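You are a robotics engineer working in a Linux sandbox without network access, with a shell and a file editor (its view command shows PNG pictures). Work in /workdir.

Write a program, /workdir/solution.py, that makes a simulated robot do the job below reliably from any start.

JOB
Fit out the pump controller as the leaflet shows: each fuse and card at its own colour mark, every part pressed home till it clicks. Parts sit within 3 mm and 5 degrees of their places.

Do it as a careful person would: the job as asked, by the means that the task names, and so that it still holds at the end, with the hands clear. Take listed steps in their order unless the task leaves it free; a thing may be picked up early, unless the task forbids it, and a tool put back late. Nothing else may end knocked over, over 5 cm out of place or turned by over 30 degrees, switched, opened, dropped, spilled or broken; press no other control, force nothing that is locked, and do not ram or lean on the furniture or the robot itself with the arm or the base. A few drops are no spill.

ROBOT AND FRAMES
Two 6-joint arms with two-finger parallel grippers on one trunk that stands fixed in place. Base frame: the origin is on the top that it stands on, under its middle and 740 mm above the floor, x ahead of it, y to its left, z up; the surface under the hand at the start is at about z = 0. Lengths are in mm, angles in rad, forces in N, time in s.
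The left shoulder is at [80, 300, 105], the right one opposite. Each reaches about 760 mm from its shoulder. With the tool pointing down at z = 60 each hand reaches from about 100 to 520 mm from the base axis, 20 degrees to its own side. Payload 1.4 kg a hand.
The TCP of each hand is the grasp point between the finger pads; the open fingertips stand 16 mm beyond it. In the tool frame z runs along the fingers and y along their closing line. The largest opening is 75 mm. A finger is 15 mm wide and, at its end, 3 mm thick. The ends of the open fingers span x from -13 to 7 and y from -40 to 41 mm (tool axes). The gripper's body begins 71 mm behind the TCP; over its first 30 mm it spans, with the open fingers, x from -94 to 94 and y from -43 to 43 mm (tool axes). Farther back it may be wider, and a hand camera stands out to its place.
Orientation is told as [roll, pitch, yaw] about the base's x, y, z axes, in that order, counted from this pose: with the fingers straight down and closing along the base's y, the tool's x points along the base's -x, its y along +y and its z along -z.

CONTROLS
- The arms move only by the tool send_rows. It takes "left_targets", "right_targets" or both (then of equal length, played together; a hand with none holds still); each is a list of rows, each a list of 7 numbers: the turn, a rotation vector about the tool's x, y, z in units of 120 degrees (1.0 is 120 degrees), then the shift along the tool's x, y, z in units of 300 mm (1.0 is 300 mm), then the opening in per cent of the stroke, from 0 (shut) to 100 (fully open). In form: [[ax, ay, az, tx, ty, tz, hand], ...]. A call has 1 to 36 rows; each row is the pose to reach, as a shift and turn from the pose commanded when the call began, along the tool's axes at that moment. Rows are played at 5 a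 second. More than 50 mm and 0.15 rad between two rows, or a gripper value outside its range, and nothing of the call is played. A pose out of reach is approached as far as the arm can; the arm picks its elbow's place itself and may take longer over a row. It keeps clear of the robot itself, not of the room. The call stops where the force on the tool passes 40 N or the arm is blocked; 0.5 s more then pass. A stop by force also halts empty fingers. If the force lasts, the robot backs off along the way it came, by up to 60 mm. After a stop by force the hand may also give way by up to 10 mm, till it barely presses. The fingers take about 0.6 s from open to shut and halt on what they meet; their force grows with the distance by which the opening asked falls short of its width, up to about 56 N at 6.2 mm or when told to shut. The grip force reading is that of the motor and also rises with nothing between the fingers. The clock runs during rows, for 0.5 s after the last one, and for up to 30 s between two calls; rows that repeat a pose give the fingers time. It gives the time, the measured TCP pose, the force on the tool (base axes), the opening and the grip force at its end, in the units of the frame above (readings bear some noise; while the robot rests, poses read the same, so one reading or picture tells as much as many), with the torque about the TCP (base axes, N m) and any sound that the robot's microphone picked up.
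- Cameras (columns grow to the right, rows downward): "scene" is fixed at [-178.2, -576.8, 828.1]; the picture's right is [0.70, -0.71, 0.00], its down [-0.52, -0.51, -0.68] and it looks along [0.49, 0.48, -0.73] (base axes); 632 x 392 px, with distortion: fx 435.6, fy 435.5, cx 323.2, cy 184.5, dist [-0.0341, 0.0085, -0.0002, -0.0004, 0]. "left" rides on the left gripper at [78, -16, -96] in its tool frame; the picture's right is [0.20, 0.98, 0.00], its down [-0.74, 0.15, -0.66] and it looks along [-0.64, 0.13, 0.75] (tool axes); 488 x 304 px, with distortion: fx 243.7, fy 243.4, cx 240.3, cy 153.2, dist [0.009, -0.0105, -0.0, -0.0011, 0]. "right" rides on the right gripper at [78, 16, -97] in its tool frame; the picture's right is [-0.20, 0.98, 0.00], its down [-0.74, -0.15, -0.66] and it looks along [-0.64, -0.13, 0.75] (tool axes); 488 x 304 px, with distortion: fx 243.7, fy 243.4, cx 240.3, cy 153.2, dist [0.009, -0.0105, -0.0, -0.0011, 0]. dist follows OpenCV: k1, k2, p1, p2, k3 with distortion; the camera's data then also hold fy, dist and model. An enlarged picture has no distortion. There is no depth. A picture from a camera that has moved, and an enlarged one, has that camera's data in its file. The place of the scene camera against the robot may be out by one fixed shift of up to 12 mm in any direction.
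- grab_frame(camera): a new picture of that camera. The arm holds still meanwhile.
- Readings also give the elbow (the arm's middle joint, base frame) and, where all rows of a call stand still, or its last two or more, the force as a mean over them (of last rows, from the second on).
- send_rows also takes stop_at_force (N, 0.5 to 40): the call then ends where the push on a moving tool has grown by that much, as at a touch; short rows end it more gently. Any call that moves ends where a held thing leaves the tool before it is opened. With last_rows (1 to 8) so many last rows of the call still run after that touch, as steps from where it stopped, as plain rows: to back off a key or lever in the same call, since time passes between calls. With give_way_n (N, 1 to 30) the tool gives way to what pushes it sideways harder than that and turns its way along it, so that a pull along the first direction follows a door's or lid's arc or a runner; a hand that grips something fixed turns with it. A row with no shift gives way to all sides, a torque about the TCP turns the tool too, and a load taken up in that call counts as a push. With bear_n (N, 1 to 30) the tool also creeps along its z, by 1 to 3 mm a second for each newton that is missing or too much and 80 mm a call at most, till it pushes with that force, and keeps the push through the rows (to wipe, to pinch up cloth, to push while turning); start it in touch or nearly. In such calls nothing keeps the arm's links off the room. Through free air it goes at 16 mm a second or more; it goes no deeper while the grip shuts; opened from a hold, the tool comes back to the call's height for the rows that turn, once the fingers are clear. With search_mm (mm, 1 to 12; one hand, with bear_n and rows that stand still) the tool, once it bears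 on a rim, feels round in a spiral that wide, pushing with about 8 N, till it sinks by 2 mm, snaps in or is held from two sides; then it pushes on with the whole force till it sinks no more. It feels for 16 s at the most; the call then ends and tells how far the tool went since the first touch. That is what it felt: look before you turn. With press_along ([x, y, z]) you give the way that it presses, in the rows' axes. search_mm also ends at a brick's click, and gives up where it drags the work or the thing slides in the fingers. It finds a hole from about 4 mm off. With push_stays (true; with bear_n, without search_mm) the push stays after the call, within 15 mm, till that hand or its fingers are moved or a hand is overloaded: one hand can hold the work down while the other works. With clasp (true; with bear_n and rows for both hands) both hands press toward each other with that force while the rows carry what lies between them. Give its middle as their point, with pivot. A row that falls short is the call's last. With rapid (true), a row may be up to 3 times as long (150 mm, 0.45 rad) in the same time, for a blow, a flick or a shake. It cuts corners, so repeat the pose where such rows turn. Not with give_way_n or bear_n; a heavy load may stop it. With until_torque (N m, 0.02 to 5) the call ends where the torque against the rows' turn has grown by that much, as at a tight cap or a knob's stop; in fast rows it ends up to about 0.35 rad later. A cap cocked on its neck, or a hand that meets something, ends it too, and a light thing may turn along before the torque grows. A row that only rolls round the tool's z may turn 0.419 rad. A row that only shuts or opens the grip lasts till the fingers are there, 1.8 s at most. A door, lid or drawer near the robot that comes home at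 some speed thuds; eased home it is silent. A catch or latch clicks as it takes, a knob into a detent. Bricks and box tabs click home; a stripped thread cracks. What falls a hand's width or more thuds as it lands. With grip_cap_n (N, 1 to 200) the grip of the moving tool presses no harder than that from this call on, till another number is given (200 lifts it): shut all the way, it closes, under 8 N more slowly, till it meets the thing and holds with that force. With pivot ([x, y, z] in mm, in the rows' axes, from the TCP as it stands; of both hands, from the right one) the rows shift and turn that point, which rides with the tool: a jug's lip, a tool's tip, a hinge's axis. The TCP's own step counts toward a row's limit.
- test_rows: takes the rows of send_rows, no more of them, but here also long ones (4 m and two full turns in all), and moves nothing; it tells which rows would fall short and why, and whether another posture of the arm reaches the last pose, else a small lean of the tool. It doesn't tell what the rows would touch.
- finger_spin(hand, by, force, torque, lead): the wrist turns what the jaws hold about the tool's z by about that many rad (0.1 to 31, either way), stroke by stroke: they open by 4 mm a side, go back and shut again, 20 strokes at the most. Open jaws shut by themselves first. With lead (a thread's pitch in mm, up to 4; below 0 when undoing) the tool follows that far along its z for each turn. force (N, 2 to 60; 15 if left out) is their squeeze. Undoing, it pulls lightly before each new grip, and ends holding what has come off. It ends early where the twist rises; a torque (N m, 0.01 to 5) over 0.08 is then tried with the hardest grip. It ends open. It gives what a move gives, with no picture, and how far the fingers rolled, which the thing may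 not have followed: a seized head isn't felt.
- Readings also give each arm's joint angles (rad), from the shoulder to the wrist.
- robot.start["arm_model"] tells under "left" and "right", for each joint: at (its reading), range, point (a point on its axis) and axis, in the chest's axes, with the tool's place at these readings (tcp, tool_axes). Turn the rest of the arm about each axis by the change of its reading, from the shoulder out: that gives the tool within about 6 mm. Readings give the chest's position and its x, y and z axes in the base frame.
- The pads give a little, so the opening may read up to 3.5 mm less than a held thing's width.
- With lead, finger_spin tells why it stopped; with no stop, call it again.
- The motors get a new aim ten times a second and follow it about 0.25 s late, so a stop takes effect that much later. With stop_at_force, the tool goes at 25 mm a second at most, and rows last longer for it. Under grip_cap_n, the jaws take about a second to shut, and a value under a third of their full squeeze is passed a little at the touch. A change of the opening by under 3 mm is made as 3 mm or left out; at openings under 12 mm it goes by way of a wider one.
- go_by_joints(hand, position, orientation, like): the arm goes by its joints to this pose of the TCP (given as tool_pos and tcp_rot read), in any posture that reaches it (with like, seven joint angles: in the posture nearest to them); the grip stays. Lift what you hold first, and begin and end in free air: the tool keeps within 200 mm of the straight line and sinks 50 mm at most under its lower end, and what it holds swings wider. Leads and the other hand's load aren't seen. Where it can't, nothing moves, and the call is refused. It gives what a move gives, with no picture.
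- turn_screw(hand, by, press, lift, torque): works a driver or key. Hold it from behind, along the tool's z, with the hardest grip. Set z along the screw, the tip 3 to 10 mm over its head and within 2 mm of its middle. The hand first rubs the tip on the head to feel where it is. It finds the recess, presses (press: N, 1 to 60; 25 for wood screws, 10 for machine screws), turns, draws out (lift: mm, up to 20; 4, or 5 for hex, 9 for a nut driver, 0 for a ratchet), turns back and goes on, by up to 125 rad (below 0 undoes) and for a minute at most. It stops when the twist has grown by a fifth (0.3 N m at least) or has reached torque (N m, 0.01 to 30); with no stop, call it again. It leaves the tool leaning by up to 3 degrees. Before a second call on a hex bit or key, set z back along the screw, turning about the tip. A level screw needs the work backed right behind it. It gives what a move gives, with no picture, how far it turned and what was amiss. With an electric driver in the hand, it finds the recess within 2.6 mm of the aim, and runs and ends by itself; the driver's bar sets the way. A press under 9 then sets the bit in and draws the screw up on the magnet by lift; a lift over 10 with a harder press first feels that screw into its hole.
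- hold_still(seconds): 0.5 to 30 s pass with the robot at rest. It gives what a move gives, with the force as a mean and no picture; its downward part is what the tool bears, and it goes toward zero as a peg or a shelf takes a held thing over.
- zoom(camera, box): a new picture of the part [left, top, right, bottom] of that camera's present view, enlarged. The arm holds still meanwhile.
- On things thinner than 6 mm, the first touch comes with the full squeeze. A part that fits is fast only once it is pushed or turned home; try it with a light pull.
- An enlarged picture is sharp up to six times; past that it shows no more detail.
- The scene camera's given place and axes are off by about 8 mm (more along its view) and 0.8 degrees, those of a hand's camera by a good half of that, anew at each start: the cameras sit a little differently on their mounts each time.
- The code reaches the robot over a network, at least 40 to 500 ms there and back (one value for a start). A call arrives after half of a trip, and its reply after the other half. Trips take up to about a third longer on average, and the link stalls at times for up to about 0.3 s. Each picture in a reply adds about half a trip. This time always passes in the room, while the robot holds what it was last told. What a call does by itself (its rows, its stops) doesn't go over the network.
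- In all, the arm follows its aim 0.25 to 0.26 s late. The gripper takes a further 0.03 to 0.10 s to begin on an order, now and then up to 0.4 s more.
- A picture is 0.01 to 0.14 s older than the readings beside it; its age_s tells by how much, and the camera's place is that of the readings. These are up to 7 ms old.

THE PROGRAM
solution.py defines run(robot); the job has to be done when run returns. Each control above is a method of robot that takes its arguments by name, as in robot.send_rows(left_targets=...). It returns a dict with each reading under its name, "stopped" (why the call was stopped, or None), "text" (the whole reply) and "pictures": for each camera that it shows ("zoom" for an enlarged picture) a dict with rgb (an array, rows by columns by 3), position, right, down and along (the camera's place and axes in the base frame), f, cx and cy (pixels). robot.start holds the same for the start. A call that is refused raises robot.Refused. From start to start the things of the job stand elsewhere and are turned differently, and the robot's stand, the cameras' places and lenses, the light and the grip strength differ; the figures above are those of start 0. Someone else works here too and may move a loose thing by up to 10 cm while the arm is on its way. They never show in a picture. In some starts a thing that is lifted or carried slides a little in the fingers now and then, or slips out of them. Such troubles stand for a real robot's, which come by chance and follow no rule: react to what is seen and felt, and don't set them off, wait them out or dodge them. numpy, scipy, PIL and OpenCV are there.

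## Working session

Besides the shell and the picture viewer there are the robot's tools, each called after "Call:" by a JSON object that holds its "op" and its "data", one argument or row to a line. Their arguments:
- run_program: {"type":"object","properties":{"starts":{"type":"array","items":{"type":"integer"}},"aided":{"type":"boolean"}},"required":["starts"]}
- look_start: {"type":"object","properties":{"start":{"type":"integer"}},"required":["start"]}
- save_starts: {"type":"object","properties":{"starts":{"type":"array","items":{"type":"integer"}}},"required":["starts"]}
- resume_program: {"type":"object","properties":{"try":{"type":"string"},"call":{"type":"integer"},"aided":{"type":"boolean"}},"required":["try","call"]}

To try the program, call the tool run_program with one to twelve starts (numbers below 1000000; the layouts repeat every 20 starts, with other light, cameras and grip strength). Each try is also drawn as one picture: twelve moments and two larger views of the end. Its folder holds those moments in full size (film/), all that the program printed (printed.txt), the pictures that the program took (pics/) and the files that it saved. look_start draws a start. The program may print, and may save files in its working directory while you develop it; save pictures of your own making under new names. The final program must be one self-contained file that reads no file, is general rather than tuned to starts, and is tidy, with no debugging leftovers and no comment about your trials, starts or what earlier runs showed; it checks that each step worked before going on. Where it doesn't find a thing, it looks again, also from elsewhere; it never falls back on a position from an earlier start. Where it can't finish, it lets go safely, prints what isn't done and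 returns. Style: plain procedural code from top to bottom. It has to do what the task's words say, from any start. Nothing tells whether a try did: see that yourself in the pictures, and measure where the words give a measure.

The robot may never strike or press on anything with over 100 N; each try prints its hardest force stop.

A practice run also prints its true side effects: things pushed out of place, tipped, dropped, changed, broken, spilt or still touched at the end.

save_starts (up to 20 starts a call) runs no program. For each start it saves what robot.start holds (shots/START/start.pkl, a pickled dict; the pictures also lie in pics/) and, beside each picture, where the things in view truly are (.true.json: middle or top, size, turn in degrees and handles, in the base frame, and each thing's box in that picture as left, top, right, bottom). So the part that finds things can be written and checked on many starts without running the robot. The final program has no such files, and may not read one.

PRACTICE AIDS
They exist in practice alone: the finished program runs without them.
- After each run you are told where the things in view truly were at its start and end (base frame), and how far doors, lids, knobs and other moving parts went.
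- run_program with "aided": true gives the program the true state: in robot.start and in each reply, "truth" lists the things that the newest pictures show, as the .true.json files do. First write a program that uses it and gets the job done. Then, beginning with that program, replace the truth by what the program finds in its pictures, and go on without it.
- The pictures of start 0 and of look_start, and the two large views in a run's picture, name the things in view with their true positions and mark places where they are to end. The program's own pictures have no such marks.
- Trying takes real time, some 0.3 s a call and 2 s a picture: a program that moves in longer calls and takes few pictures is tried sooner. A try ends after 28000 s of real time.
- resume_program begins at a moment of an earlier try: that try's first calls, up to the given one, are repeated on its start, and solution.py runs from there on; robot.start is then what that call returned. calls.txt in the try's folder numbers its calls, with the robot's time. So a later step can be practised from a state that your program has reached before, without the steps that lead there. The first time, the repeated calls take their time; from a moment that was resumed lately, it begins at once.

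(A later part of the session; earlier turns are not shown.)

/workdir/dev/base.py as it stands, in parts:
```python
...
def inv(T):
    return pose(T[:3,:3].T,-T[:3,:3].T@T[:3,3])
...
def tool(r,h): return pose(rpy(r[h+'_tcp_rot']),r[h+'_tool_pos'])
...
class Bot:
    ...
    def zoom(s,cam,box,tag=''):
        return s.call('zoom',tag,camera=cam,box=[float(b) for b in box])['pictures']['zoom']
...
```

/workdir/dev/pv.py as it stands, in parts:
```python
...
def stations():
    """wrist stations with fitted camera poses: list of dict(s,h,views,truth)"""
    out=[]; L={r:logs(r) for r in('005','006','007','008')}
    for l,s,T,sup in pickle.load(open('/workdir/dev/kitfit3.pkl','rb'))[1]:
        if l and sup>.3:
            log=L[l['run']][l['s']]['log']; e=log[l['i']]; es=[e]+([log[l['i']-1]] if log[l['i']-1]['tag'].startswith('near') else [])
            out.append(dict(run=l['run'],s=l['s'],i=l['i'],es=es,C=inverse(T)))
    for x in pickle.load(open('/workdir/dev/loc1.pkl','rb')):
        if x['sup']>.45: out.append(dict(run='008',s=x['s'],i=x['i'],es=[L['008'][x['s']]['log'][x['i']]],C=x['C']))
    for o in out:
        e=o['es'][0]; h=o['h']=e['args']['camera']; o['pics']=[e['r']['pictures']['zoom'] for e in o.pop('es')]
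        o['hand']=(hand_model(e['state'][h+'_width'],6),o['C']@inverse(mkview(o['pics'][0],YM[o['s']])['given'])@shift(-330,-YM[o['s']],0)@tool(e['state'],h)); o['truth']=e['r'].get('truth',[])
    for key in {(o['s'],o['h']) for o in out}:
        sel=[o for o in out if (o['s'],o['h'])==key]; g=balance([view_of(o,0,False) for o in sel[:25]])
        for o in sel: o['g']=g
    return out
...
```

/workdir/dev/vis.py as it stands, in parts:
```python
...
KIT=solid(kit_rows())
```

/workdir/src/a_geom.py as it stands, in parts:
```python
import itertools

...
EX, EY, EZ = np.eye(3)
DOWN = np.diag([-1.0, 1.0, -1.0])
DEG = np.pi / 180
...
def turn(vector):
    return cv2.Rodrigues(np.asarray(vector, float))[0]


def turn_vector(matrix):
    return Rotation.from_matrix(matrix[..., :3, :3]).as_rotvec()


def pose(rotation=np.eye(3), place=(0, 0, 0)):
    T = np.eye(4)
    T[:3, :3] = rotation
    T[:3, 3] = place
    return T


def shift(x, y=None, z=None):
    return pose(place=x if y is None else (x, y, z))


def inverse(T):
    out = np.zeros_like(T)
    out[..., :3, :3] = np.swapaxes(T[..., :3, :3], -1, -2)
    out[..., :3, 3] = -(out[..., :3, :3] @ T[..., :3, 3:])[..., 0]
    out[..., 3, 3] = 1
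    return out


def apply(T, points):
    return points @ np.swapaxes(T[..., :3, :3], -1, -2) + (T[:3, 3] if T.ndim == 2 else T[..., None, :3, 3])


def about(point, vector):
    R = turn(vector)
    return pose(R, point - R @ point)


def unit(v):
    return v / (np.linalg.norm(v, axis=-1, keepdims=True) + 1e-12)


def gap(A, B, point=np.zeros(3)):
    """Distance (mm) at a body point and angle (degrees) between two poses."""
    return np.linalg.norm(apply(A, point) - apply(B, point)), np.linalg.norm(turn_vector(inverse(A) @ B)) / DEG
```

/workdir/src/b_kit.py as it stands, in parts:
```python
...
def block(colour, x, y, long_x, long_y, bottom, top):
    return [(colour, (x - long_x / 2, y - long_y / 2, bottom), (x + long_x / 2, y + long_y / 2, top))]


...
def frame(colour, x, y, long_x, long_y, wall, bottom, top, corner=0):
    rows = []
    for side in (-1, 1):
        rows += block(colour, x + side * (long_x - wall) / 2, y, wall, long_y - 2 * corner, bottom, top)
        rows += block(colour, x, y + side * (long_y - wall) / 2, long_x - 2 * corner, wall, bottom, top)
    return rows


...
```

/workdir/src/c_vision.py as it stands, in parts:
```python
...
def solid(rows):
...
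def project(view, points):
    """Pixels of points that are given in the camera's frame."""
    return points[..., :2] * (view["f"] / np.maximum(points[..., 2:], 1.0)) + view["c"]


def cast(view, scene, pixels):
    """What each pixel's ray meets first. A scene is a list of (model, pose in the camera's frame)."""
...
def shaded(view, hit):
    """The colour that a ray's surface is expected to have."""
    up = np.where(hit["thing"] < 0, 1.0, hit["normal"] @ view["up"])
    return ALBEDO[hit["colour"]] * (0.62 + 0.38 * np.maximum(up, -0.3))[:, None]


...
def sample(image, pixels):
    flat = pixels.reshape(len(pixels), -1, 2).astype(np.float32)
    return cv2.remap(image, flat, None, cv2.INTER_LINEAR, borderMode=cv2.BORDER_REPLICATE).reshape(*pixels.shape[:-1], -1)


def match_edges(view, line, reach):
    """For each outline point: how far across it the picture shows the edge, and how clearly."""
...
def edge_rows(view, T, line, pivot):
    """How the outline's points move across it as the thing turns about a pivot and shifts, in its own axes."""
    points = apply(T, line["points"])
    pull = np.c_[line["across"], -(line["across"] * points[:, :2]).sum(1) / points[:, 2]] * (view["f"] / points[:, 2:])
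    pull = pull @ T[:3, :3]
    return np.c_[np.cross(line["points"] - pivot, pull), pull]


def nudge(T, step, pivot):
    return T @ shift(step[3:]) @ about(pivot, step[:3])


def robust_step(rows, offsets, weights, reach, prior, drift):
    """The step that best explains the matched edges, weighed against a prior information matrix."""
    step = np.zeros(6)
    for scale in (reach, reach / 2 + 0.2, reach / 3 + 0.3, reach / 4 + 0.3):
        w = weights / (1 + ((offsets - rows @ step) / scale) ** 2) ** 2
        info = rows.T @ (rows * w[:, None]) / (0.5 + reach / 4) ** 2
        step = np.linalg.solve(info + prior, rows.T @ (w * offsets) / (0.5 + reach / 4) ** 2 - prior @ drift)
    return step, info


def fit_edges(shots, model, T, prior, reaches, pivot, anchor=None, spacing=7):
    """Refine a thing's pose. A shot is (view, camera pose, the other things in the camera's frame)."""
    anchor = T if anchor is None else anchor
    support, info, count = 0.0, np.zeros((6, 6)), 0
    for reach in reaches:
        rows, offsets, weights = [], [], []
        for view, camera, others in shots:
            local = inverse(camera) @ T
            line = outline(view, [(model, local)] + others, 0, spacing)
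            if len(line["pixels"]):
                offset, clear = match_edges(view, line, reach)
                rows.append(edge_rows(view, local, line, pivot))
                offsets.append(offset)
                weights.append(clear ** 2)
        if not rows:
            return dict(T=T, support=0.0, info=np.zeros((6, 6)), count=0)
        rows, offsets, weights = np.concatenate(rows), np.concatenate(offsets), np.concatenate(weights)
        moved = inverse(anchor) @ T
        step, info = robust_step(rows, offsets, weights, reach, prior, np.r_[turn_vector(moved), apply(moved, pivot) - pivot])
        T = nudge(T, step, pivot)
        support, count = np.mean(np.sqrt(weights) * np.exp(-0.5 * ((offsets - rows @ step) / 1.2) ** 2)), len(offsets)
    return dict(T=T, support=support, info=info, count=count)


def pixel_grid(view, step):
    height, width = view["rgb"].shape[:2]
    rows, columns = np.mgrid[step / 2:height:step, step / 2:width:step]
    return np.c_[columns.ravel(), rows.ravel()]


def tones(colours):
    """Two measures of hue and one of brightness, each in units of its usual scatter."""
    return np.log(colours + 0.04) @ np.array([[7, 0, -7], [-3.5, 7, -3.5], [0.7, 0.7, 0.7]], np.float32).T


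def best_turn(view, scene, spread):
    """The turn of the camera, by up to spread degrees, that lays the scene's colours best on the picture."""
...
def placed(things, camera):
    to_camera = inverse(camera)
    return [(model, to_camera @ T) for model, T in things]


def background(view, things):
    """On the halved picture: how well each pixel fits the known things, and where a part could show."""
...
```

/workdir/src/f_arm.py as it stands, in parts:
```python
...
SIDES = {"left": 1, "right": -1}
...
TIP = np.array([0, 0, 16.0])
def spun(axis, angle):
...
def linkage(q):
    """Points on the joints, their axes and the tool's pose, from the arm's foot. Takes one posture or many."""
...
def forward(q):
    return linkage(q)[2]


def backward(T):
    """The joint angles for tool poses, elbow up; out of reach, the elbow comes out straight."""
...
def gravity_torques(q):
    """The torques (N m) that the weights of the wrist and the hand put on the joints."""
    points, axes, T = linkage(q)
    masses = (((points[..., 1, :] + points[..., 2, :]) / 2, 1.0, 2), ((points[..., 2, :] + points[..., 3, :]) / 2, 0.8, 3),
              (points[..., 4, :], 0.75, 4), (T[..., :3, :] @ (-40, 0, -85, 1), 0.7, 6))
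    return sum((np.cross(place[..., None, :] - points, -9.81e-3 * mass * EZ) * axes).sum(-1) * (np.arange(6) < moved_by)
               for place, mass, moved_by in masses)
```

```bash
cd /workdir; cat >> src/f_arm.py <<'E'


# ---------------------------------------------------------------- what the readings really mean
# A Kalman filter per arm learns, from its camera's pictures: the foot's place (0:6), joint offsets (6:12), sag under
# the arm's weight (12:18), the camera's mount (18:24) and what is left over near the present posture (24:30).

FIRST_DOUBT = np.r_[np.array([0.6, 0.6, 1.5]) * DEG, 20, 20, 4, np.array([0.7, 0.7, 0.7, 2.5, 2.5, 2.5]) * DEG,
                    np.array([0.001, 0.05, 0.05, 0.6, 0.4, 0.001]) * DEG, [0.5 * DEG] * 3, [5] * 3, [0.15 * DEG] * 3, [0.4] * 3]
LEFT_OVER = slice(24, 30)


def read_pose(reply, name):
    return pose(Rotation.from_euler("xyz", reply[name + "_tcp_rot"]).as_matrix() @ DOWN, reply[name + "_tool_pos"])


def camera_pose(picture):
    axes = Rotation.from_matrix(np.array([picture["right"], picture["down"], picture["along"]]).T).as_matrix()
    return pose(axes, picture["position"])


def new_arm(name, start, stand):
    foot = shift(60, 300 * SIDES[name], 0)
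    arm = dict(name=name, foot=foot, base=stand @ foot, state=np.zeros(30), doubt=np.diag(FIRST_DOUBT ** 2),
               mount=inverse(read_pose(start, name)) @ camera_pose(start["pictures"][name]),
               opening=start[name + "_width"], part=None, hues=[], fixes=0)
    take_reading(arm, start)
    arm["fixed_at"] = arm["q"]
    return arm


def take_reading(arm, reply):
    arm.update(q=backward(inverse(arm["foot"]) @ read_pose(reply, arm["name"])), width=reply[arm["name"] + "_width"])


def nearness(arm, q):
    return np.exp(-0.5 * np.sum((q - arm["fixed_at"]) ** 2, -1) / 0.45 ** 2)


def base_pose(arm, state):
    return arm["base"] @ pose(turn(state[:3]), state[3:6])


def tool_pose(arm, q=None, state=None):
    q, state = arm["q"] if q is None else q, arm["state"] if state is None else state
    T = base_pose(arm, state) @ forward(q + state[6:12] + state[12:18] * gravity_torques(q))
    return nudge(T, state[LEFT_OVER] * nearness(arm, q), TIP) if q.ndim == 1 else T


def mount_pose(arm, state=None):
    return nudge(np.eye(4), (arm["state"] if state is None else state)[18:24], TIP) @ arm["mount"]


def posture(arm, T):
    """The joint readings at which the tool truly has these poses."""
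    state = arm["state"]
    true = backward(inverse(base_pose(arm, state)) @ T)
    q = true - state[6:12] - state[12:18] * gravity_torques(true - state[6:12])
    return q + true - backward(inverse(base_pose(arm, state)) @ tool_pose(arm, q)) if q.ndim == 1 else q


def forget(arm):
    """Let the local remainder fade with the way that the arm has gone."""
    keep = np.ones(30)
    keep[LEFT_OVER] = 0.985 * nearness(arm, arm["q"])
    arm["state"], arm["fixed_at"] = arm["state"] * keep, arm["q"]
    arm["doubt"] = arm["doubt"] * np.outer(keep, keep) + np.diag((1 - keep ** 2) * FIRST_DOUBT ** 2)


def sensitivity(arm, seen, pivot):
    """A pose that depends on the filter's state, and how it moves with that state."""
    T = seen(arm["state"])
    moves = inverse(T) @ np.array([seen(arm["state"] + step) for step in np.diag(FIRST_DOUBT * 1e-3)])
    return T, np.c_[turn_vector(moves), moves[:, :3] @ np.r_[pivot, 1] - pivot].T / (FIRST_DOUBT * 1e-3)


def learn(arm, seen, pivot, fit):
    """Take in a pose that was fitted with the filter's own forecast as its prior."""
    for last in (False, False, True):
        T, H = sensitivity(arm, seen, pivot)
        prior = np.linalg.inv(H @ arm["doubt"] @ H.T)
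        gain, moved = arm["doubt"] @ H.T @ prior, inverse(T) @ fit["T"]
        arm["state"] = arm["state"] + gain @ np.r_[turn_vector(moved), apply(moved, pivot) - pivot]
        if last:
            arm["doubt"] = arm["doubt"] - gain @ (np.linalg.inv(prior) - np.linalg.inv(prior + fit["info"])) @ gain.T
E
cat > src/g_space.py <<'E'
# ---------------------------------------------------------------- the hand's shape

FINGER_DEPTH = np.array([-16, -14.5, -8, 0, 8, 16, 25, 34, 43, 51, 60])
FINGER_BACK = np.array([-3.9, -5.5, -11.4, -17.9, -25.1, -32.6, -41.9, -54, -68, -91.5, -94])
FINGER_THICK = np.array([1.7, 2.95, 3.83, 5.13, 6.1, 8.14, 11.7, 15.2, 19, 21, 23])
HAND_BOXES = np.array([((-94, -43, -81), (9, 43, -59)), ((-91, -28, -140), (-16, 28, -81)), ((-16, -30, -125), (98, 30, -88))], float)
FULL_OPENING = 75.0


def finger_section(z):
    """Back edge, front edge and thickness of a finger at a height along the tool."""
    return np.interp(-z, FINGER_DEPTH, FINGER_BACK), 7 + (16 - z) / 25, np.interp(-z, FINGER_DEPTH, FINGER_THICK)


def signed(*excess):
    return np.sqrt(sum(np.maximum(e, 0) ** 2 for e in excess)) + np.minimum(functools.reduce(np.maximum, excess), 0)


def box_gap(points, low, high):
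    return signed(*np.moveaxis(np.maximum(low - points, points - high), -1, 0))


def finger_gap(points, shut, wide):
    """Distance from points in the tool's frame to the room that the fingers sweep between two openings."""
    x, y, z = points[..., 0], np.abs(points[..., 1]), points[..., 2]
    back, front, thick = finger_section(z)
    return signed(np.maximum(z - 16, -60 - z), np.maximum((back - x) * 0.75, x - front), np.maximum(shut / 2 - y, y - wide / 2 - thick))


def hand_gap(points, shut, wide):
    return functools.reduce(np.minimum, [box_gap(points, *box) for box in HAND_BOXES], finger_gap(points, shut, wide))


@functools.lru_cache(None)
def hand_points(width):
    points = []
    for z in (16, 13, 9, 4, -2, -9, -16, -25, -34, -43, -51, -60):
        back, front, thick = finger_section(z)
        points += [(x, side * (width / 2 + y), z) for x in (back, (back + front) / 2, front) for y in (0, thick) for side in (-1, 1)]
    for low, high in HAND_BOXES:
        points += list(itertools.product(np.linspace(low[0], high[0], 4), np.linspace(low[1], high[1], 3), (low[2], high[2])))
    return np.array(points, np.float32)


@functools.lru_cache(None)
def hand_mask(width, margin):
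    """The hand as boxes that hide what lies behind them."""
    rows = [("hidden", HAND_BOXES[0, 0] - margin, HAND_BOXES[0, 1] + margin)]
    heights = 16, 14, 11, 8, 4, 0, -4, -8, -12, -16, -21, -26, -31, -36, -42, -48, -60
    for top, bottom in zip(heights, heights[1:]):
        back, front, thick = finger_section(bottom)
        inner = width / 2 - min(margin, 0.2 + margin / 2)
        rows += [("hidden", (back - margin, inner, bottom), (front + margin, width / 2 + thick + margin, top + margin)),
                 ("hidden", (back - margin, -width / 2 - thick - margin, bottom), (front + margin, -inner, top + margin))]
    return solid(rows)


# ---------------------------------------------------------------- room to move

LOWEST = np.array([-2.0, -3.05, 0.2, -1.28, -1.4, -2.04])
HIGHEST = np.array([2.0, 0.3, 2.75, 1.765, 1.4, 2.04])
BALL_RADII = np.array([52, 45, 40, 40, 52, 46, 40, 40, 40, 46, 46, 36, 38, 32, 26, 28, 28, 28, 28, 30, 20])
HAND_BALLS = np.array([(-44, 0, -125), (-50, 0, -95), (80, 0, -107), (25, 0, -105), (-72, 22, -65), (-72, -22, -65),
                       (-12, 22, -65), (-12, -22, -65), (-22, 0, -28), (-4, 0, 0)], float)
SHELF = np.array([(58, 435, 335), (430, 1100, 500)], float)
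TRAVEL_HEIGHT = 76.0


def joint_room(q):
    return np.minimum(q - LOWEST, HIGHEST - q).min(-1)


def balls(arm, q):
    """The middles of balls that cover the arm, from its foot to its fingertips."""
    points, axes, T = linkage(q + arm["state"][6:12])
    foot, shoulder, elbow, wrist, centre = np.moveaxis(points, -2, 0)[:5]
    along = unit(wrist - elbow)
    corner = elbow + 14 * along + 58 * np.cross(along, axes[..., 2, :])
    links = [foot * 0.45, shoulder] + [shoulder + (elbow - shoulder) * share for share in (0.33, 0.66, 1)]
    links += [corner + (wrist - corner) * share for share in (0, 0.25, 0.5, 0.75, 1)] + [centre - 22 * axes[..., 4, :]]
    return apply(base_pose(arm, arm["state"]), np.concatenate([np.stack(links, -2), apply(T, HAND_BALLS)], -2))


def room_gap(arm, q):
    """How far the arm stays from walls, shelf, leaflet, the camera stand and its own foot."""
    middles = balls(arm, q)
    x, y, z = np.moveaxis(middles, -1, 0)
    leaflet = signed((222 + 0.41 * z - x) * 0.925, np.abs(y) - 235, z - 300)
    gaps = functools.reduce(np.minimum, [415 - x, y + 695, leaflet, box_gap(middles, *SHELF)]) - BALL_RADII
    stand = apply(arm["base"] @ inverse(arm["foot"]), np.linspace((-10, 20, 20), (-169, 18, 569), 7))
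    pole = np.linalg.norm(middles[..., None, :] - stand, axis=-1).min(-1) - 50 - BALL_RADII
    own = np.linalg.norm(middles[..., 11:, None, :] - middles[..., None, :4, :], axis=-1) - BALL_RADII[11:, None] - BALL_RADII[:4]
    return functools.reduce(np.minimum, [gaps.min(-1), pole.min(-1), own.min((-1, -2)) + 12, (z - BALL_RADII)[..., 4:12].min(-1) - 50])


def arms_gap(arm, q, other, other_q):
    """How far two arms stay apart, leaving out hand against hand."""
    gaps = np.linalg.norm(balls(arm, q)[..., None, :] - balls(other, other_q)[..., None, :, :], axis=-1) - BALL_RADII[:, None] - BALL_RADII
    gaps[..., 12:, 12:] = 1e3
    return gaps.min((-1, -2))


def load_points(arm):
    """Points on the hand and on what it holds, in the tool's frame."""
    points = hand_points(round(max(arm["width"], arm["opening"])))
    return points if arm["part"] is None else np.r_[points, apply(arm["in_hand"], arm["part"]["model"]["skin"])]


def path_gap(arm, other, path):
    """For each posture: the least distance to the room and to the other arm, less what is wanted there."""
    T, other_T = tool_pose(arm, path), tool_pose(other)
    gaps = np.minimum(room_gap(arm, path) - 6, arms_gap(arm, path, other, other["q"]) - 8)
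    for i in np.flatnonzero(np.linalg.norm(T[:, :3, 3] - other_T[:3, 3], axis=1) < 330):
        between = inverse(other_T) @ T[i]
        gaps[i] = min(gaps[i], hand_gap(apply(between, load_points(arm)), 0, other["width"]).min() - 8,
                      hand_gap(apply(inverse(between), load_points(other)), 0, arm["width"]).min() - 8)
    return gaps


def lowest_point(arm, T):
    return (T[..., 2, :3] @ load_points(arm).T).min(-1) + T[..., 2, 3]


def spread(corners, step=0.06):
    """Postures along straight lines between the given ones."""
    legs = [np.linspace(a, b, int(np.abs(b - a).max() / step) + 2)[1:] for a, b in zip(corners, corners[1:])]
    return np.concatenate([corners[:1]] + legs)


def raised(arm, q):
    """A posture above the given one, high enough to travel; far out, the tool has to lean and draw in for that."""
    T = tool_pose(arm, q)
    if lowest_point(arm, T) >= TRAVEL_HEIGHT:
        return q
    out = unit((T[:3, 3] - arm["base"][:3, 3]) * (1, 1, 0))
    for lean, inward in itertools.product(range(0, 50, 6), (0, 25)):
        high = shift(-inward * out) @ about(apply(T, TIP), lean * DEG * np.cross(out, EZ)) @ T
        above = posture(arm, shift(0, 0, TRAVEL_HEIGHT + 3 - lowest_point(arm, high)) @ high)
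        if joint_room(above) > 0:
            break
    return np.clip(above, LOWEST, HIGHEST)


def tucked(bearing, roll=0.0):
    return np.array([bearing, -1.95, 1.9, 1.55, 0, roll])


def route(arm, other, goal):
    """A free way to a posture, or None."""
    first, last = raised(arm, arm["q"]), raised(arm, goal)
    middle, up = (first + last) / 2, np.array([0, -0.2, -0.05, 0, 0, 0])
    detours = [[], [middle + up * 0.5], [middle + up * 1.2], [tucked(middle[0], middle[5])], [last + up], [first + up],
               [tucked(first[0], first[5]), tucked(last[0], last[5])]]
    chance = np.random.default_rng(0)
    detours += [[end + chance.normal(0, scatter, 6) * (1, 0.6, 0.6, 1, 1, 1) for end in ends]
                for scatter in np.linspace(0.15, 0.6, 40) for ends in ((middle,), (first, last))]
    allowed = min(0, path_gap(arm, other, np.array([arm["q"], first, last, goal])).min() - 1)
    if path_gap(arm, other, np.array([last, goal])).min() < -6:
        return None
    for detour in detours:
        if all(joint_room(via) > 0 for via in detour):
            path = spread([first] + detour + [last])
            if lowest_point(arm, tool_pose(arm, path)).min() > TRAVEL_HEIGHT - 4 and path_gap(arm, other, path).min() > allowed:
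                return spread([arm["q"], first] + detour + [last, goal], 0.02)
    return None
E
sed -i 's/^import itertools/import functools\nimport itertools/' src/a_geom.py
cat > src/h_move.py <<'E'
# ---------------------------------------------------------------- moving

def other_arm(job, arm):
    return job["arms"]["right" if arm["name"] == "left" else "left"]


def send(job, arm, steps, opening=None, **options):
    """Play poses that are given in the tool's present axes."""
    if opening is not None:
        arm["opening"] = float(np.clip(opening, 0, FULL_OPENING))
    steps = np.array(steps)
    rows = np.c_[turn_vector(steps) / (120 * DEG), steps[:, :3, 3] / 300, np.full(len(steps), arm["opening"] * 100 / FULL_OPENING)]
    reply = job["robot"].send_rows(**{arm["name"] + "_targets": rows.tolist()}, **options)
    for each in job["arms"].values():
        take_reading(each, reply)
    return reply


def follow(job, arm, path, opening=None, pace=1.0):
    """Run through closely spaced postures, easing in and out. Returns why it stopped, if it did."""
    poses = forward(path)
    steps = inverse(poses[:-1]) @ poses[1:]
    cost = np.maximum(np.linalg.norm(steps[:, :3, 3], axis=1) / 44, np.linalg.norm(turn_vector(steps), axis=1) / 0.132) / pace
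    clock = np.r_[0, np.cumsum(cost + 1e-6)]
    strides = np.r_[0.5, np.ones(int(np.ceil(max(clock[-1] - 1.3, 0)))), 0.55, 0.25]
    moments = np.cumsum(strides) * clock[-1] / strides.sum()
    poses = forward(np.stack([np.interp(moments, clock, angles) for angles in path.T], 1))
    origin = forward(arm["q"])
    for chunk in np.array_split(poses, (len(poses) - 1) // 36 + 1):
        reply = send(job, arm, inverse(origin) @ chunk, opening)
        origin = chunk[-1]
        if reply["stopped"]:
            return reply["stopped"]
    return None


def travel(job, arm, goal, opening=None):
    """Go to a posture over everything on the bench; the other arm makes way if it has to."""
    other = other_arm(job, arm)
    for _ in range(3):
        path = route(arm, other, goal)
        if path is None and other["part"] is None and park(job, other):
            path = route(arm, other, goal)
        if path is None:
            return False
        if not follow(job, arm, path, opening):
            return True
    return False


def park(job, arm):
    for bearing in (0.3, 0, -0.3, 0.7):
        goal = tucked(bearing * SIDES[arm["name"]])
        if np.abs(goal - arm["q"]).max() < 0.05:
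            return True
        path = route(arm, other_arm(job, arm), goal)
        if path is not None:
            return not follow(job, arm, path)
    return False


def line(start, end, count):
    step = inverse(start) @ end
    spin, tip = turn_vector(step), apply(step, TIP) - TIP
    return np.array([nudge(start, np.r_[spin, tip] * share, TIP) for share in np.linspace(0, 1, count)])


def glide(job, arm, T, opening=None, pace=0.3):
    """Move the fingertips straight to a pose."""
    path = np.array([posture(arm, step) for step in line(tool_pose(arm), T, 7)])
    return follow(job, arm, np.clip(path, LOWEST - 0.012, HIGHEST + 0.012), opening, pace)


def settle(job, arm, T, within, tries=4, point=TIP):
    """Correct the tool's pose by the readings till it is within so many mm. Returns what remains."""
    for attempt in range(tries + 1):
        distance, angle = gap(tool_pose(arm), T, point)
        miss = np.hypot(distance, angle * 0.6)
        if miss < within or attempt == tries or miss > 12:
            return miss
        send(job, arm, [inverse(forward(arm["q"])) @ forward(posture(arm, T))] * 2)
E
cat > src/i_look.py <<'E'
# ---------------------------------------------------------------- taking pictures

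HAND_PICTURE = np.array([488.0, 304.0])
LINK_MASKS = (solid(block("hidden", 0, 0, 84, 210, 0, 8) + block("hidden", 8, 0, 104, 90, 0, 140)),
              solid(block("hidden", 132, 0, 360, 104, -50, 50)), solid(block("hidden", 126, 0, 350, 104, -50, 105)),
              solid([("hidden", (-115, -50, -290), (0, 50, -81))]), solid([("hidden", HAND_BOXES[2, 0], HAND_BOXES[2, 1])]))
STAND_MASK = solid(block("hidden", -15, 20, 120, 120, 0, 90))


def view_of(picture):
    image = cv2.GaussianBlur(picture["rgb"].astype(np.float32) / 255, (0, 0), 0.7)
    return dict(rgb=picture["rgb"], image=image, f=picture["f"], c=np.array([picture["cx"], picture["cy"]]))


def set_camera(view, camera):
    view.update(camera=camera, up=camera[2, :3])


def robot_masks(job, arm, margin):
    """The robot's own body, as it may show in this arm's camera."""
    things = [(STAND_MASK, arm["base"] @ inverse(arm["foot"]))]
    for each in job["arms"].values():
        base, T = base_pose(each, each["state"]), tool_pose(each)
        q = each["q"] + each["state"][6:12]
        points = linkage(q)[0]
        things += [(LINK_MASKS[0], base), (hand_mask(round(each["width"] * 2) / 2, margin if each is arm else 4), T)]
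        things += [(LINK_MASKS[i], base @ pose(spun(2, q[0]) @ spun(1, q[1:i + 1].sum()), points[i])) for i in (1, 2)[:2 - (each is arm)]]
        things += [(mask, T) for mask in LINK_MASKS[3:] if each is not arm]
    return things


def part_pose(job, part):
    for arm in job["arms"].values():
        if arm["part"] is part:
            return tool_pose(arm) @ arm["in_hand"]
    return part["T"]


def other_parts(job, but=None):
    return [(part["model"], part_pose(job, part)) for part in job["parts"] if part is not but and part["T"] is not None]


def finger_line(view, T, width):
    """Points on the fingers' contours that the hand's camera sees."""
    eye, points, ways = inverse(T)[:3, 3], [], []
    z = -FINGER_DEPTH[:8]
    back, front, thick = finger_section(z)
    for side in (-1, 1):
        runs = [np.c_[14 - front, side * (width / 2 + thick), z][1:]]
        runs.append(np.array([(7, side * (width / 2 + 0.3), 16), (7, side * (width / 2 + 1.4), 16)]))
        runs[0][:, 0] = front[1:]
        if width > 10 and width / 2 - side * eye[1] > 8:
            runs.append(np.c_[np.r_[5, back], side * (width / 2 + 2.33 * np.maximum(-np.r_[16, z], 0) / 34), np.r_[16, z]][::-1])
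        for run in runs:
            for a, b in zip(run, run[1:]):
                points += [a + (b - a) * share for share in (0.15, 0.38, 0.62, 0.85)]
                ways += [unit(b - a) * side] * 4
    points = np.array(points)
    pixels = project(view, apply(T, points))
    across = unit(project(view, apply(T, points + 0.1 * np.array(ways))) - pixels)[:, ::-1] * (1, -1)
    return dict(points=points, pixels=pixels, across=across, before=np.full(points.shape, 0.15), after=np.full(points.shape, 0.5))


def measure_mount(job, arm):
    """Find where the camera sits on the hand, from the fingertips at three openings."""
    shots = []
    for opening in (75, 42, 15):
        send(job, arm, [np.eye(4)] * 3, opening)
        shots.append((view_of(job["robot"].zoom(camera=arm["name"], box=[120, 60, 370, 216])["pictures"]["zoom"]), arm["width"]))

    def seen(state):
        return inverse(mount_pose(arm, state))

    anchor, H = sensitivity(arm, seen, TIP)
    offsets, contrast = np.array(list(itertools.product(np.arange(-14, 14.1, 1.4), repeat=3))), 0
    for view, width in shots:
        contour = finger_line(view, anchor, width)
        light = np.log(cv2.GaussianBlur(view["image"], (0, 0), 1.5).max(2) + 0.05)
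        pixels = project(view, apply(anchor, contour["points"] + offsets[:, None]))
        step = sample(light, pixels + contour["across"] * 4) - sample(light, pixels - contour["across"] * 4)
        contrast = contrast + np.clip(step, -0.5, 0.5).sum((1, 2))
    T, prior = anchor @ shift(offsets[contrast.argmax()]), np.linalg.inv(H @ arm["doubt"] @ H.T)
    for reach in (6, 4, 3, 2, 2):
        contours = [finger_line(view, T, width) for view, width in shots]
        rows = np.concatenate([edge_rows(view, T, contour, TIP) for (view, _), contour in zip(shots, contours)])
        offset, clear = np.concatenate([match_edges(view, contour, reach) for (view, _), contour in zip(shots, contours)], 1)
        step, info = robust_step(rows, offset, clear ** 2, reach, prior, departure(anchor, T, TIP))
        T = nudge(T, step, TIP)
    support = np.mean(clear * np.exp(-0.5 * (offset - rows @ step) ** 2))
    note("mount", arm["name"], support, departure(anchor, T, TIP))
    if support > 0.35:
        learn(arm, seen, TIP, dict(T=T, info=info))
    return support > 0.35


def locate(job, arm, view):
    """Fit the kit to a picture and teach the arm's filter with it."""
    def seen(state):
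        return inverse(tool_pose(arm, state=state) @ mount_pose(arm, state))

    forget(arm)
    pivot = apply(tool_pose(arm), TIP)
    anchor, H = sensitivity(arm, seen, pivot)
    doubt = H @ arm["doubt"] @ H.T
    set_camera(view, inverse(anchor))
    others = placed(robot_masks(job, arm, 1.5) + other_parts(job), view["camera"])
    blur = view["f"] * (np.sqrt(np.trace(doubt[:3, :3])) + np.sqrt(np.trace(doubt[3:, 3:])) / 200)
    T, reach = anchor, int(np.clip(2 * blur, 3, 12))
    if blur > 6 and view["f"] < 300:
        T = inverse(best_turn(view, [(KIT, anchor)] + others, min(13, 2 * blur / view["f"] / DEG))) @ anchor
    reaches = [r for r in (12, 9, 6, 4) if r <= reach] + [3, 2, 2]
    fit = fit_edges([(view, np.eye(4), others)], KIT, T, np.linalg.inv(doubt), reaches, pivot, anchor)
    step = departure(anchor, fit["T"], pivot)
    good = fit["support"] > 0.36 and fit["count"] > (25 if arm["fixes"] else 300) and step @ np.linalg.solve(doubt, step) < 150
    note("fix", arm["name"], good, fit["support"], fit["count"], blur, step[:3] / DEG, step[3:])
    if good:
        learn(arm, seen, pivot, fit)
        arm["fixes"] += 1
    set_camera(view, inverse(seen(arm["state"])))
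    return good


def balance(arm, view, things):
    """Take the camera's colour cast out of a picture; the mat tells the cast."""
    if len(arm["hues"]) < 9 and view["fixed"]:
        pixels = pixel_grid(view, 9)
        pixels = pixels[cast(view, placed(things, view["camera"]), pixels)["colour"] == MAT]
        if len(pixels) > 100:
            hue = np.median(sample(view["image"], pixels[:, None])[:, 0], 0) / ALBEDO[MAT]
            arm["hues"].append(hue / hue.mean())
    if arm["hues"]:
        view["image"] = view["image"] / np.median(arm["hues"], 0).astype(np.float32)


def photograph(job, arm, place=None, span=None, subject=None, fix=True):
    """A picture by a hand's camera, whole or enlarged round a place, ready for finding parts in it."""
    size, middle = HAND_PICTURE, HAND_PICTURE / 2
    if place is not None:
        lens, spot = job["lenses"][arm["name"]], apply(inverse(tool_pose(arm) @ mount_pose(arm)), place)
        size = HAND_PICTURE * np.clip(span * lens["f"] / max(spot[2], 30) / HAND_PICTURE[1], 1 / 6, 1)
        middle = np.clip(project(lens, spot), size / 2, HAND_PICTURE - size / 2)
    view = view_of(job["robot"].zoom(camera=arm["name"], box=np.r_[middle - size / 2, middle + size / 2].tolist())["pictures"]["zoom"])
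    set_camera(view, tool_pose(arm) @ mount_pose(arm))
    view["fixed"] = fix and locate(job, arm, view)
    view["robot"] = robot_masks(job, arm, 1.5 if place is None else 0.6)
    view["things"] = [(KIT, np.eye(4))] + view["robot"] + other_parts(job, subject)
    balance(arm, view, view["things"])
    background(view, view["things"])
    return view


def find_kit(start):
    """The robot's frame in the kit's frame, roughly, from the scene camera."""
    picture = start["pictures"]["scene"]
    camera = camera_pose(picture)
    K = np.array([[picture["f"], 0, picture["cx"]], [0, picture.get("fy", picture["f"]), picture["cy"]], [0, 0, 1]])
    image = cv2.undistort(picture["rgb"], K, np.array(picture.get("dist", np.zeros(5)), float))
    view = view_of(dict(picture, rgb=image))
    x, y = np.meshgrid(np.arange(-116, 206, 8.0), np.arange(-380, 381, 8.0))
    above = dict(f=2000.0, c=np.zeros(2), up=-EZ)
    hit = cast(above, [(KIT, pose(DOWN, (0, 0, 2000)))], np.c_[-x.ravel(), y.ravel()])
    points, wanted = np.c_[x.ravel(), y.ravel(), 2000 - hit["depth"]], tones(shaded(above, hit))
    tone = tones(cv2.GaussianBlur(view["image"], (0, 0), 1.0))
    tone -= np.median(tone.reshape(-1, 3), 0) - tones(ALBEDO[TABLE] * 0.85)
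    best = np.array([330.0, 0, 0])
    for spans, counts, skip in (((80, 440, 0.2), (9, 45, 5), 5), ((14, 14, 0.06), (8, 8, 7), 1)):
        places = best + np.array(list(itertools.product(*map(np.linspace, np.negative(spans), spans, counts))))
        kits = inverse(camera) @ np.array([pose(turn(yaw * EZ), (a, b, 0)) for a, b, yaw in places])
        seen = sample(tone, project(view, apply(kits, points[::skip])))
        bare = np.exp(-0.5 * ((seen - tones(ALBEDO[TABLE]))[..., :2] ** 2).sum(2))
        best = places[(np.exp(-0.25 * ((seen - wanted[::skip]) ** 2).sum(2)) - bare).sum(1).argmax()]
    return inverse(pose(turn(best[2] * EZ), (best[0], best[1], 0)))


def in_sight(job, arm, cameras, points):
    """For each camera pose and point: pixels per mm on the bench there, or 0 where the shut fingers or the frame hide it."""
    lens = job["lenses"][arm["name"]]
    local = apply(inverse(cameras), points)
    u, v = np.moveaxis(project(lens, local), -1, 0)
    tip = project(lens, apply(inverse(mount_pose(arm)), TIP))
    free = (u > 25) & (u < 463) & (v > 22) & (v < 250) & (v < tip[1] - 25 + 1.1 * np.abs(u - tip[0])) & (local[..., 2] > 60)
    distance = np.linalg.norm(local, axis=-1)
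    return free * lens["f"] / distance * (cameras[..., 2, 3, None] / distance) ** 1.5


def lookouts(job, arm, count, heights):
    """Random postures from which the camera looks down on the bench."""
    chance = job["chance"]
    q = chance.uniform((-1.5, -2.5, 0.6, 0.2, -1.1, -1.95), (1.5, -0.6, 2.5, 1.72, 1.1, 1.95), (count, 6))
    T = tool_pose(arm, q)
    cameras = T @ mount_pose(arm)
    keep = (cameras[:, 2, 3] > heights[0]) & (cameras[:, 2, 3] < heights[1]) & (cameras[:, 2, 2] < -0.7)
    keep[keep] = lowest_point(arm, T[keep]) > TRAVEL_HEIGHT + (10 if arm["fixes"] else 40)
    other = other_arm(job, arm)
    keep[keep] = np.minimum(room_gap(arm, q[keep]), arms_gap(arm, q[keep], other, tucked(0.3 * SIDES[other["name"]])) - 40) > 25
    return q[keep], cameras[keep]


def first_fix(job, arm):
    """Look at the backplane till the arm knows where it is."""
    board = np.array(list(itertools.product(range(-90, 91, 30), range(-240, 241, 40), [20])), float)
    q, cameras = lookouts(job, arm, 30000, (220, 320))
    worth = in_sight(job, arm, cameras, board).sum(1)
    for _ in range(8):
        best = worth.argmax()
        if travel(job, arm, q[best], 0):
            photograph(job, arm)
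        worth = worth * (1 - 0.5 * np.exp(-np.sum((q - q[best]) ** 2, 1)))
        if arm["fixes"] >= 3:
            return True
    return arm["fixes"] > 0


def sweep(job, spots, times):
    """Pictures that show each spot on the bench so many times, as far as the arms can."""
    options = [(arm, *lookouts(job, arm, 40000, (150, 260))) for arm in job["arms"].values()]
    quality = np.clip((np.concatenate([in_sight(job, arm, cameras, spots) for arm, _, cameras in options]) - 0.45) / 0.55, 0, 1)
    choices = [(arm, each) for arm, q, _ in options for each in q]
    wanted, chosen, views = np.full(len(spots), float(times)), [], []
    while len(chosen) < 30:
        gain = np.minimum(quality, wanted).sum(1)
        best = gain.argmax()
        if gain[best] < max(0.012 * len(spots), 0.2):
            break
        chosen.append(choices[best])
        wanted = np.maximum(wanted - quality[best], 0)
        quality[[arm is choices[best][0] and np.abs(q - choices[best][1]).max() < 0.3 for arm, q in choices]] = 0
    for arm in job["arms"].values():
        stops = [q for owner, q in chosen if owner is arm]
        if stops:
            park(job, other_arm(job, arm))
        while stops:
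            q = stops.pop(int(np.argmin([np.linalg.norm(stop - arm["q"]) for stop in stops])))
            if travel(job, arm, q, 0):
                views.append(photograph(job, arm))
    return views
E
python - <<'E'
s=open('/workdir/src/c_vision.py').read()
s=s.replace('''def robust_step(''','''def departure(anchor, T, pivot):
    moved = inverse(anchor) @ T
    return np.r_[turn_vector(moved), apply(moved, pivot) - pivot]


def robust_step(''')
s=s.replace('''        moved = inverse(anchor) @ T
        step, info = robust_step(rows, offsets, weights, reach, prior, np.r_[turn_vector(moved), apply(moved, pivot) - pivot])''','''        step, info = robust_step(rows, offsets, weights, reach, prior, departure(anchor, T, pivot))''')
open('/workdir/src/c_vision.py','w').write(s)
s=open('/workdir/src/f_arm.py').read()
s=s.replace('''        gain, moved = arm["doubt"] @ H.T @ prior, inverse(T) @ fit["T"]
        arm["state"] = arm["state"] + gain @ np.r_[turn_vector(moved), apply(moved, pivot) - pivot]''','''        gain = arm["doubt"] @ H.T @ prior
        arm["state"] = arm["state"] + gain @ departure(T, fit["T"], pivot)''')
open('/workdir/src/f_arm.py','w').write(s)
s=open('/workdir/src/i_look.py').read()
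s=s.replace('''        runs = [np.c_[14 - front, side * (width / 2 + thick), z][1:]]
        runs.append(np.array([(7, side * (width / 2 + 0.3), 16), (7, side * (width / 2 + 1.4), 16)]))
        runs[0][:, 0] = front[1:]
''','''        runs = [np.c_[front, side * (width / 2 + thick), z][1:], np.array([(7, side * (width / 2 + y), 16) for y in (0.3, 1.4)])]
''')
open('/workdir/src/i_look.py','w').write(s)
E
cd dev; cat > t.py <<'E'
from pv import *
import pv
for f in('f_arm','g_space','h_move','i_look'): exec(compile(open(f'../src/{f}.py').read(),f,'exec'))
for s in list(range(22))+[27,47]:
    d=pickle.load(open(f'../shots/{s}/start.pkl','rb')); t=time.time(); K=inverse(find_kit(d)); print(s,K[:2,3],turn_vector(K)[2]/DEG,'%.2f'%(time.time()-t))
E
python t.py
```

```text
0 [328. -70.] 0.0 0.45
1 [344.  46.] 0.0 0.35
2 [328. 146.] 0.0 0.33
3 [340. -62.] 0.0 0.33
4 [ 336. -254.] 0.0 0.32
5 [352. -14.] 1.1459155902616467 0.33
6 [336.  66.] 0.0 0.37
7 [328. -34.] 1.1459155902616467 0.34
8 [332. -70.] 0.0 0.32
9 [352. -98.] 1.1459155902616467 0.33
10 [348. -10.] 0.0 0.33
11 [ 348. -102.] 1.1459155902616467 0.32
12 [324. -58.] 0.0 0.33
13 [328.  38.] 1.1459155902616467 0.36
14 [ 328. -270.] 0.0 0.32
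15 [344. -70.] 0.0 0.32
16 [348. -50.] 0.0 0.33
17 [340. -38.] 0.0 0.33
18 [ 324. -162.] 0.0 0.31
19 [340. -82.] 0.0 0.39
20 [344. -38.] 0.0 0.33
21 [336.  50.] 0.0 0.33
27 [332. -50.] 0.0 0.32
47 [324. -78.] 0.0 0.32
```

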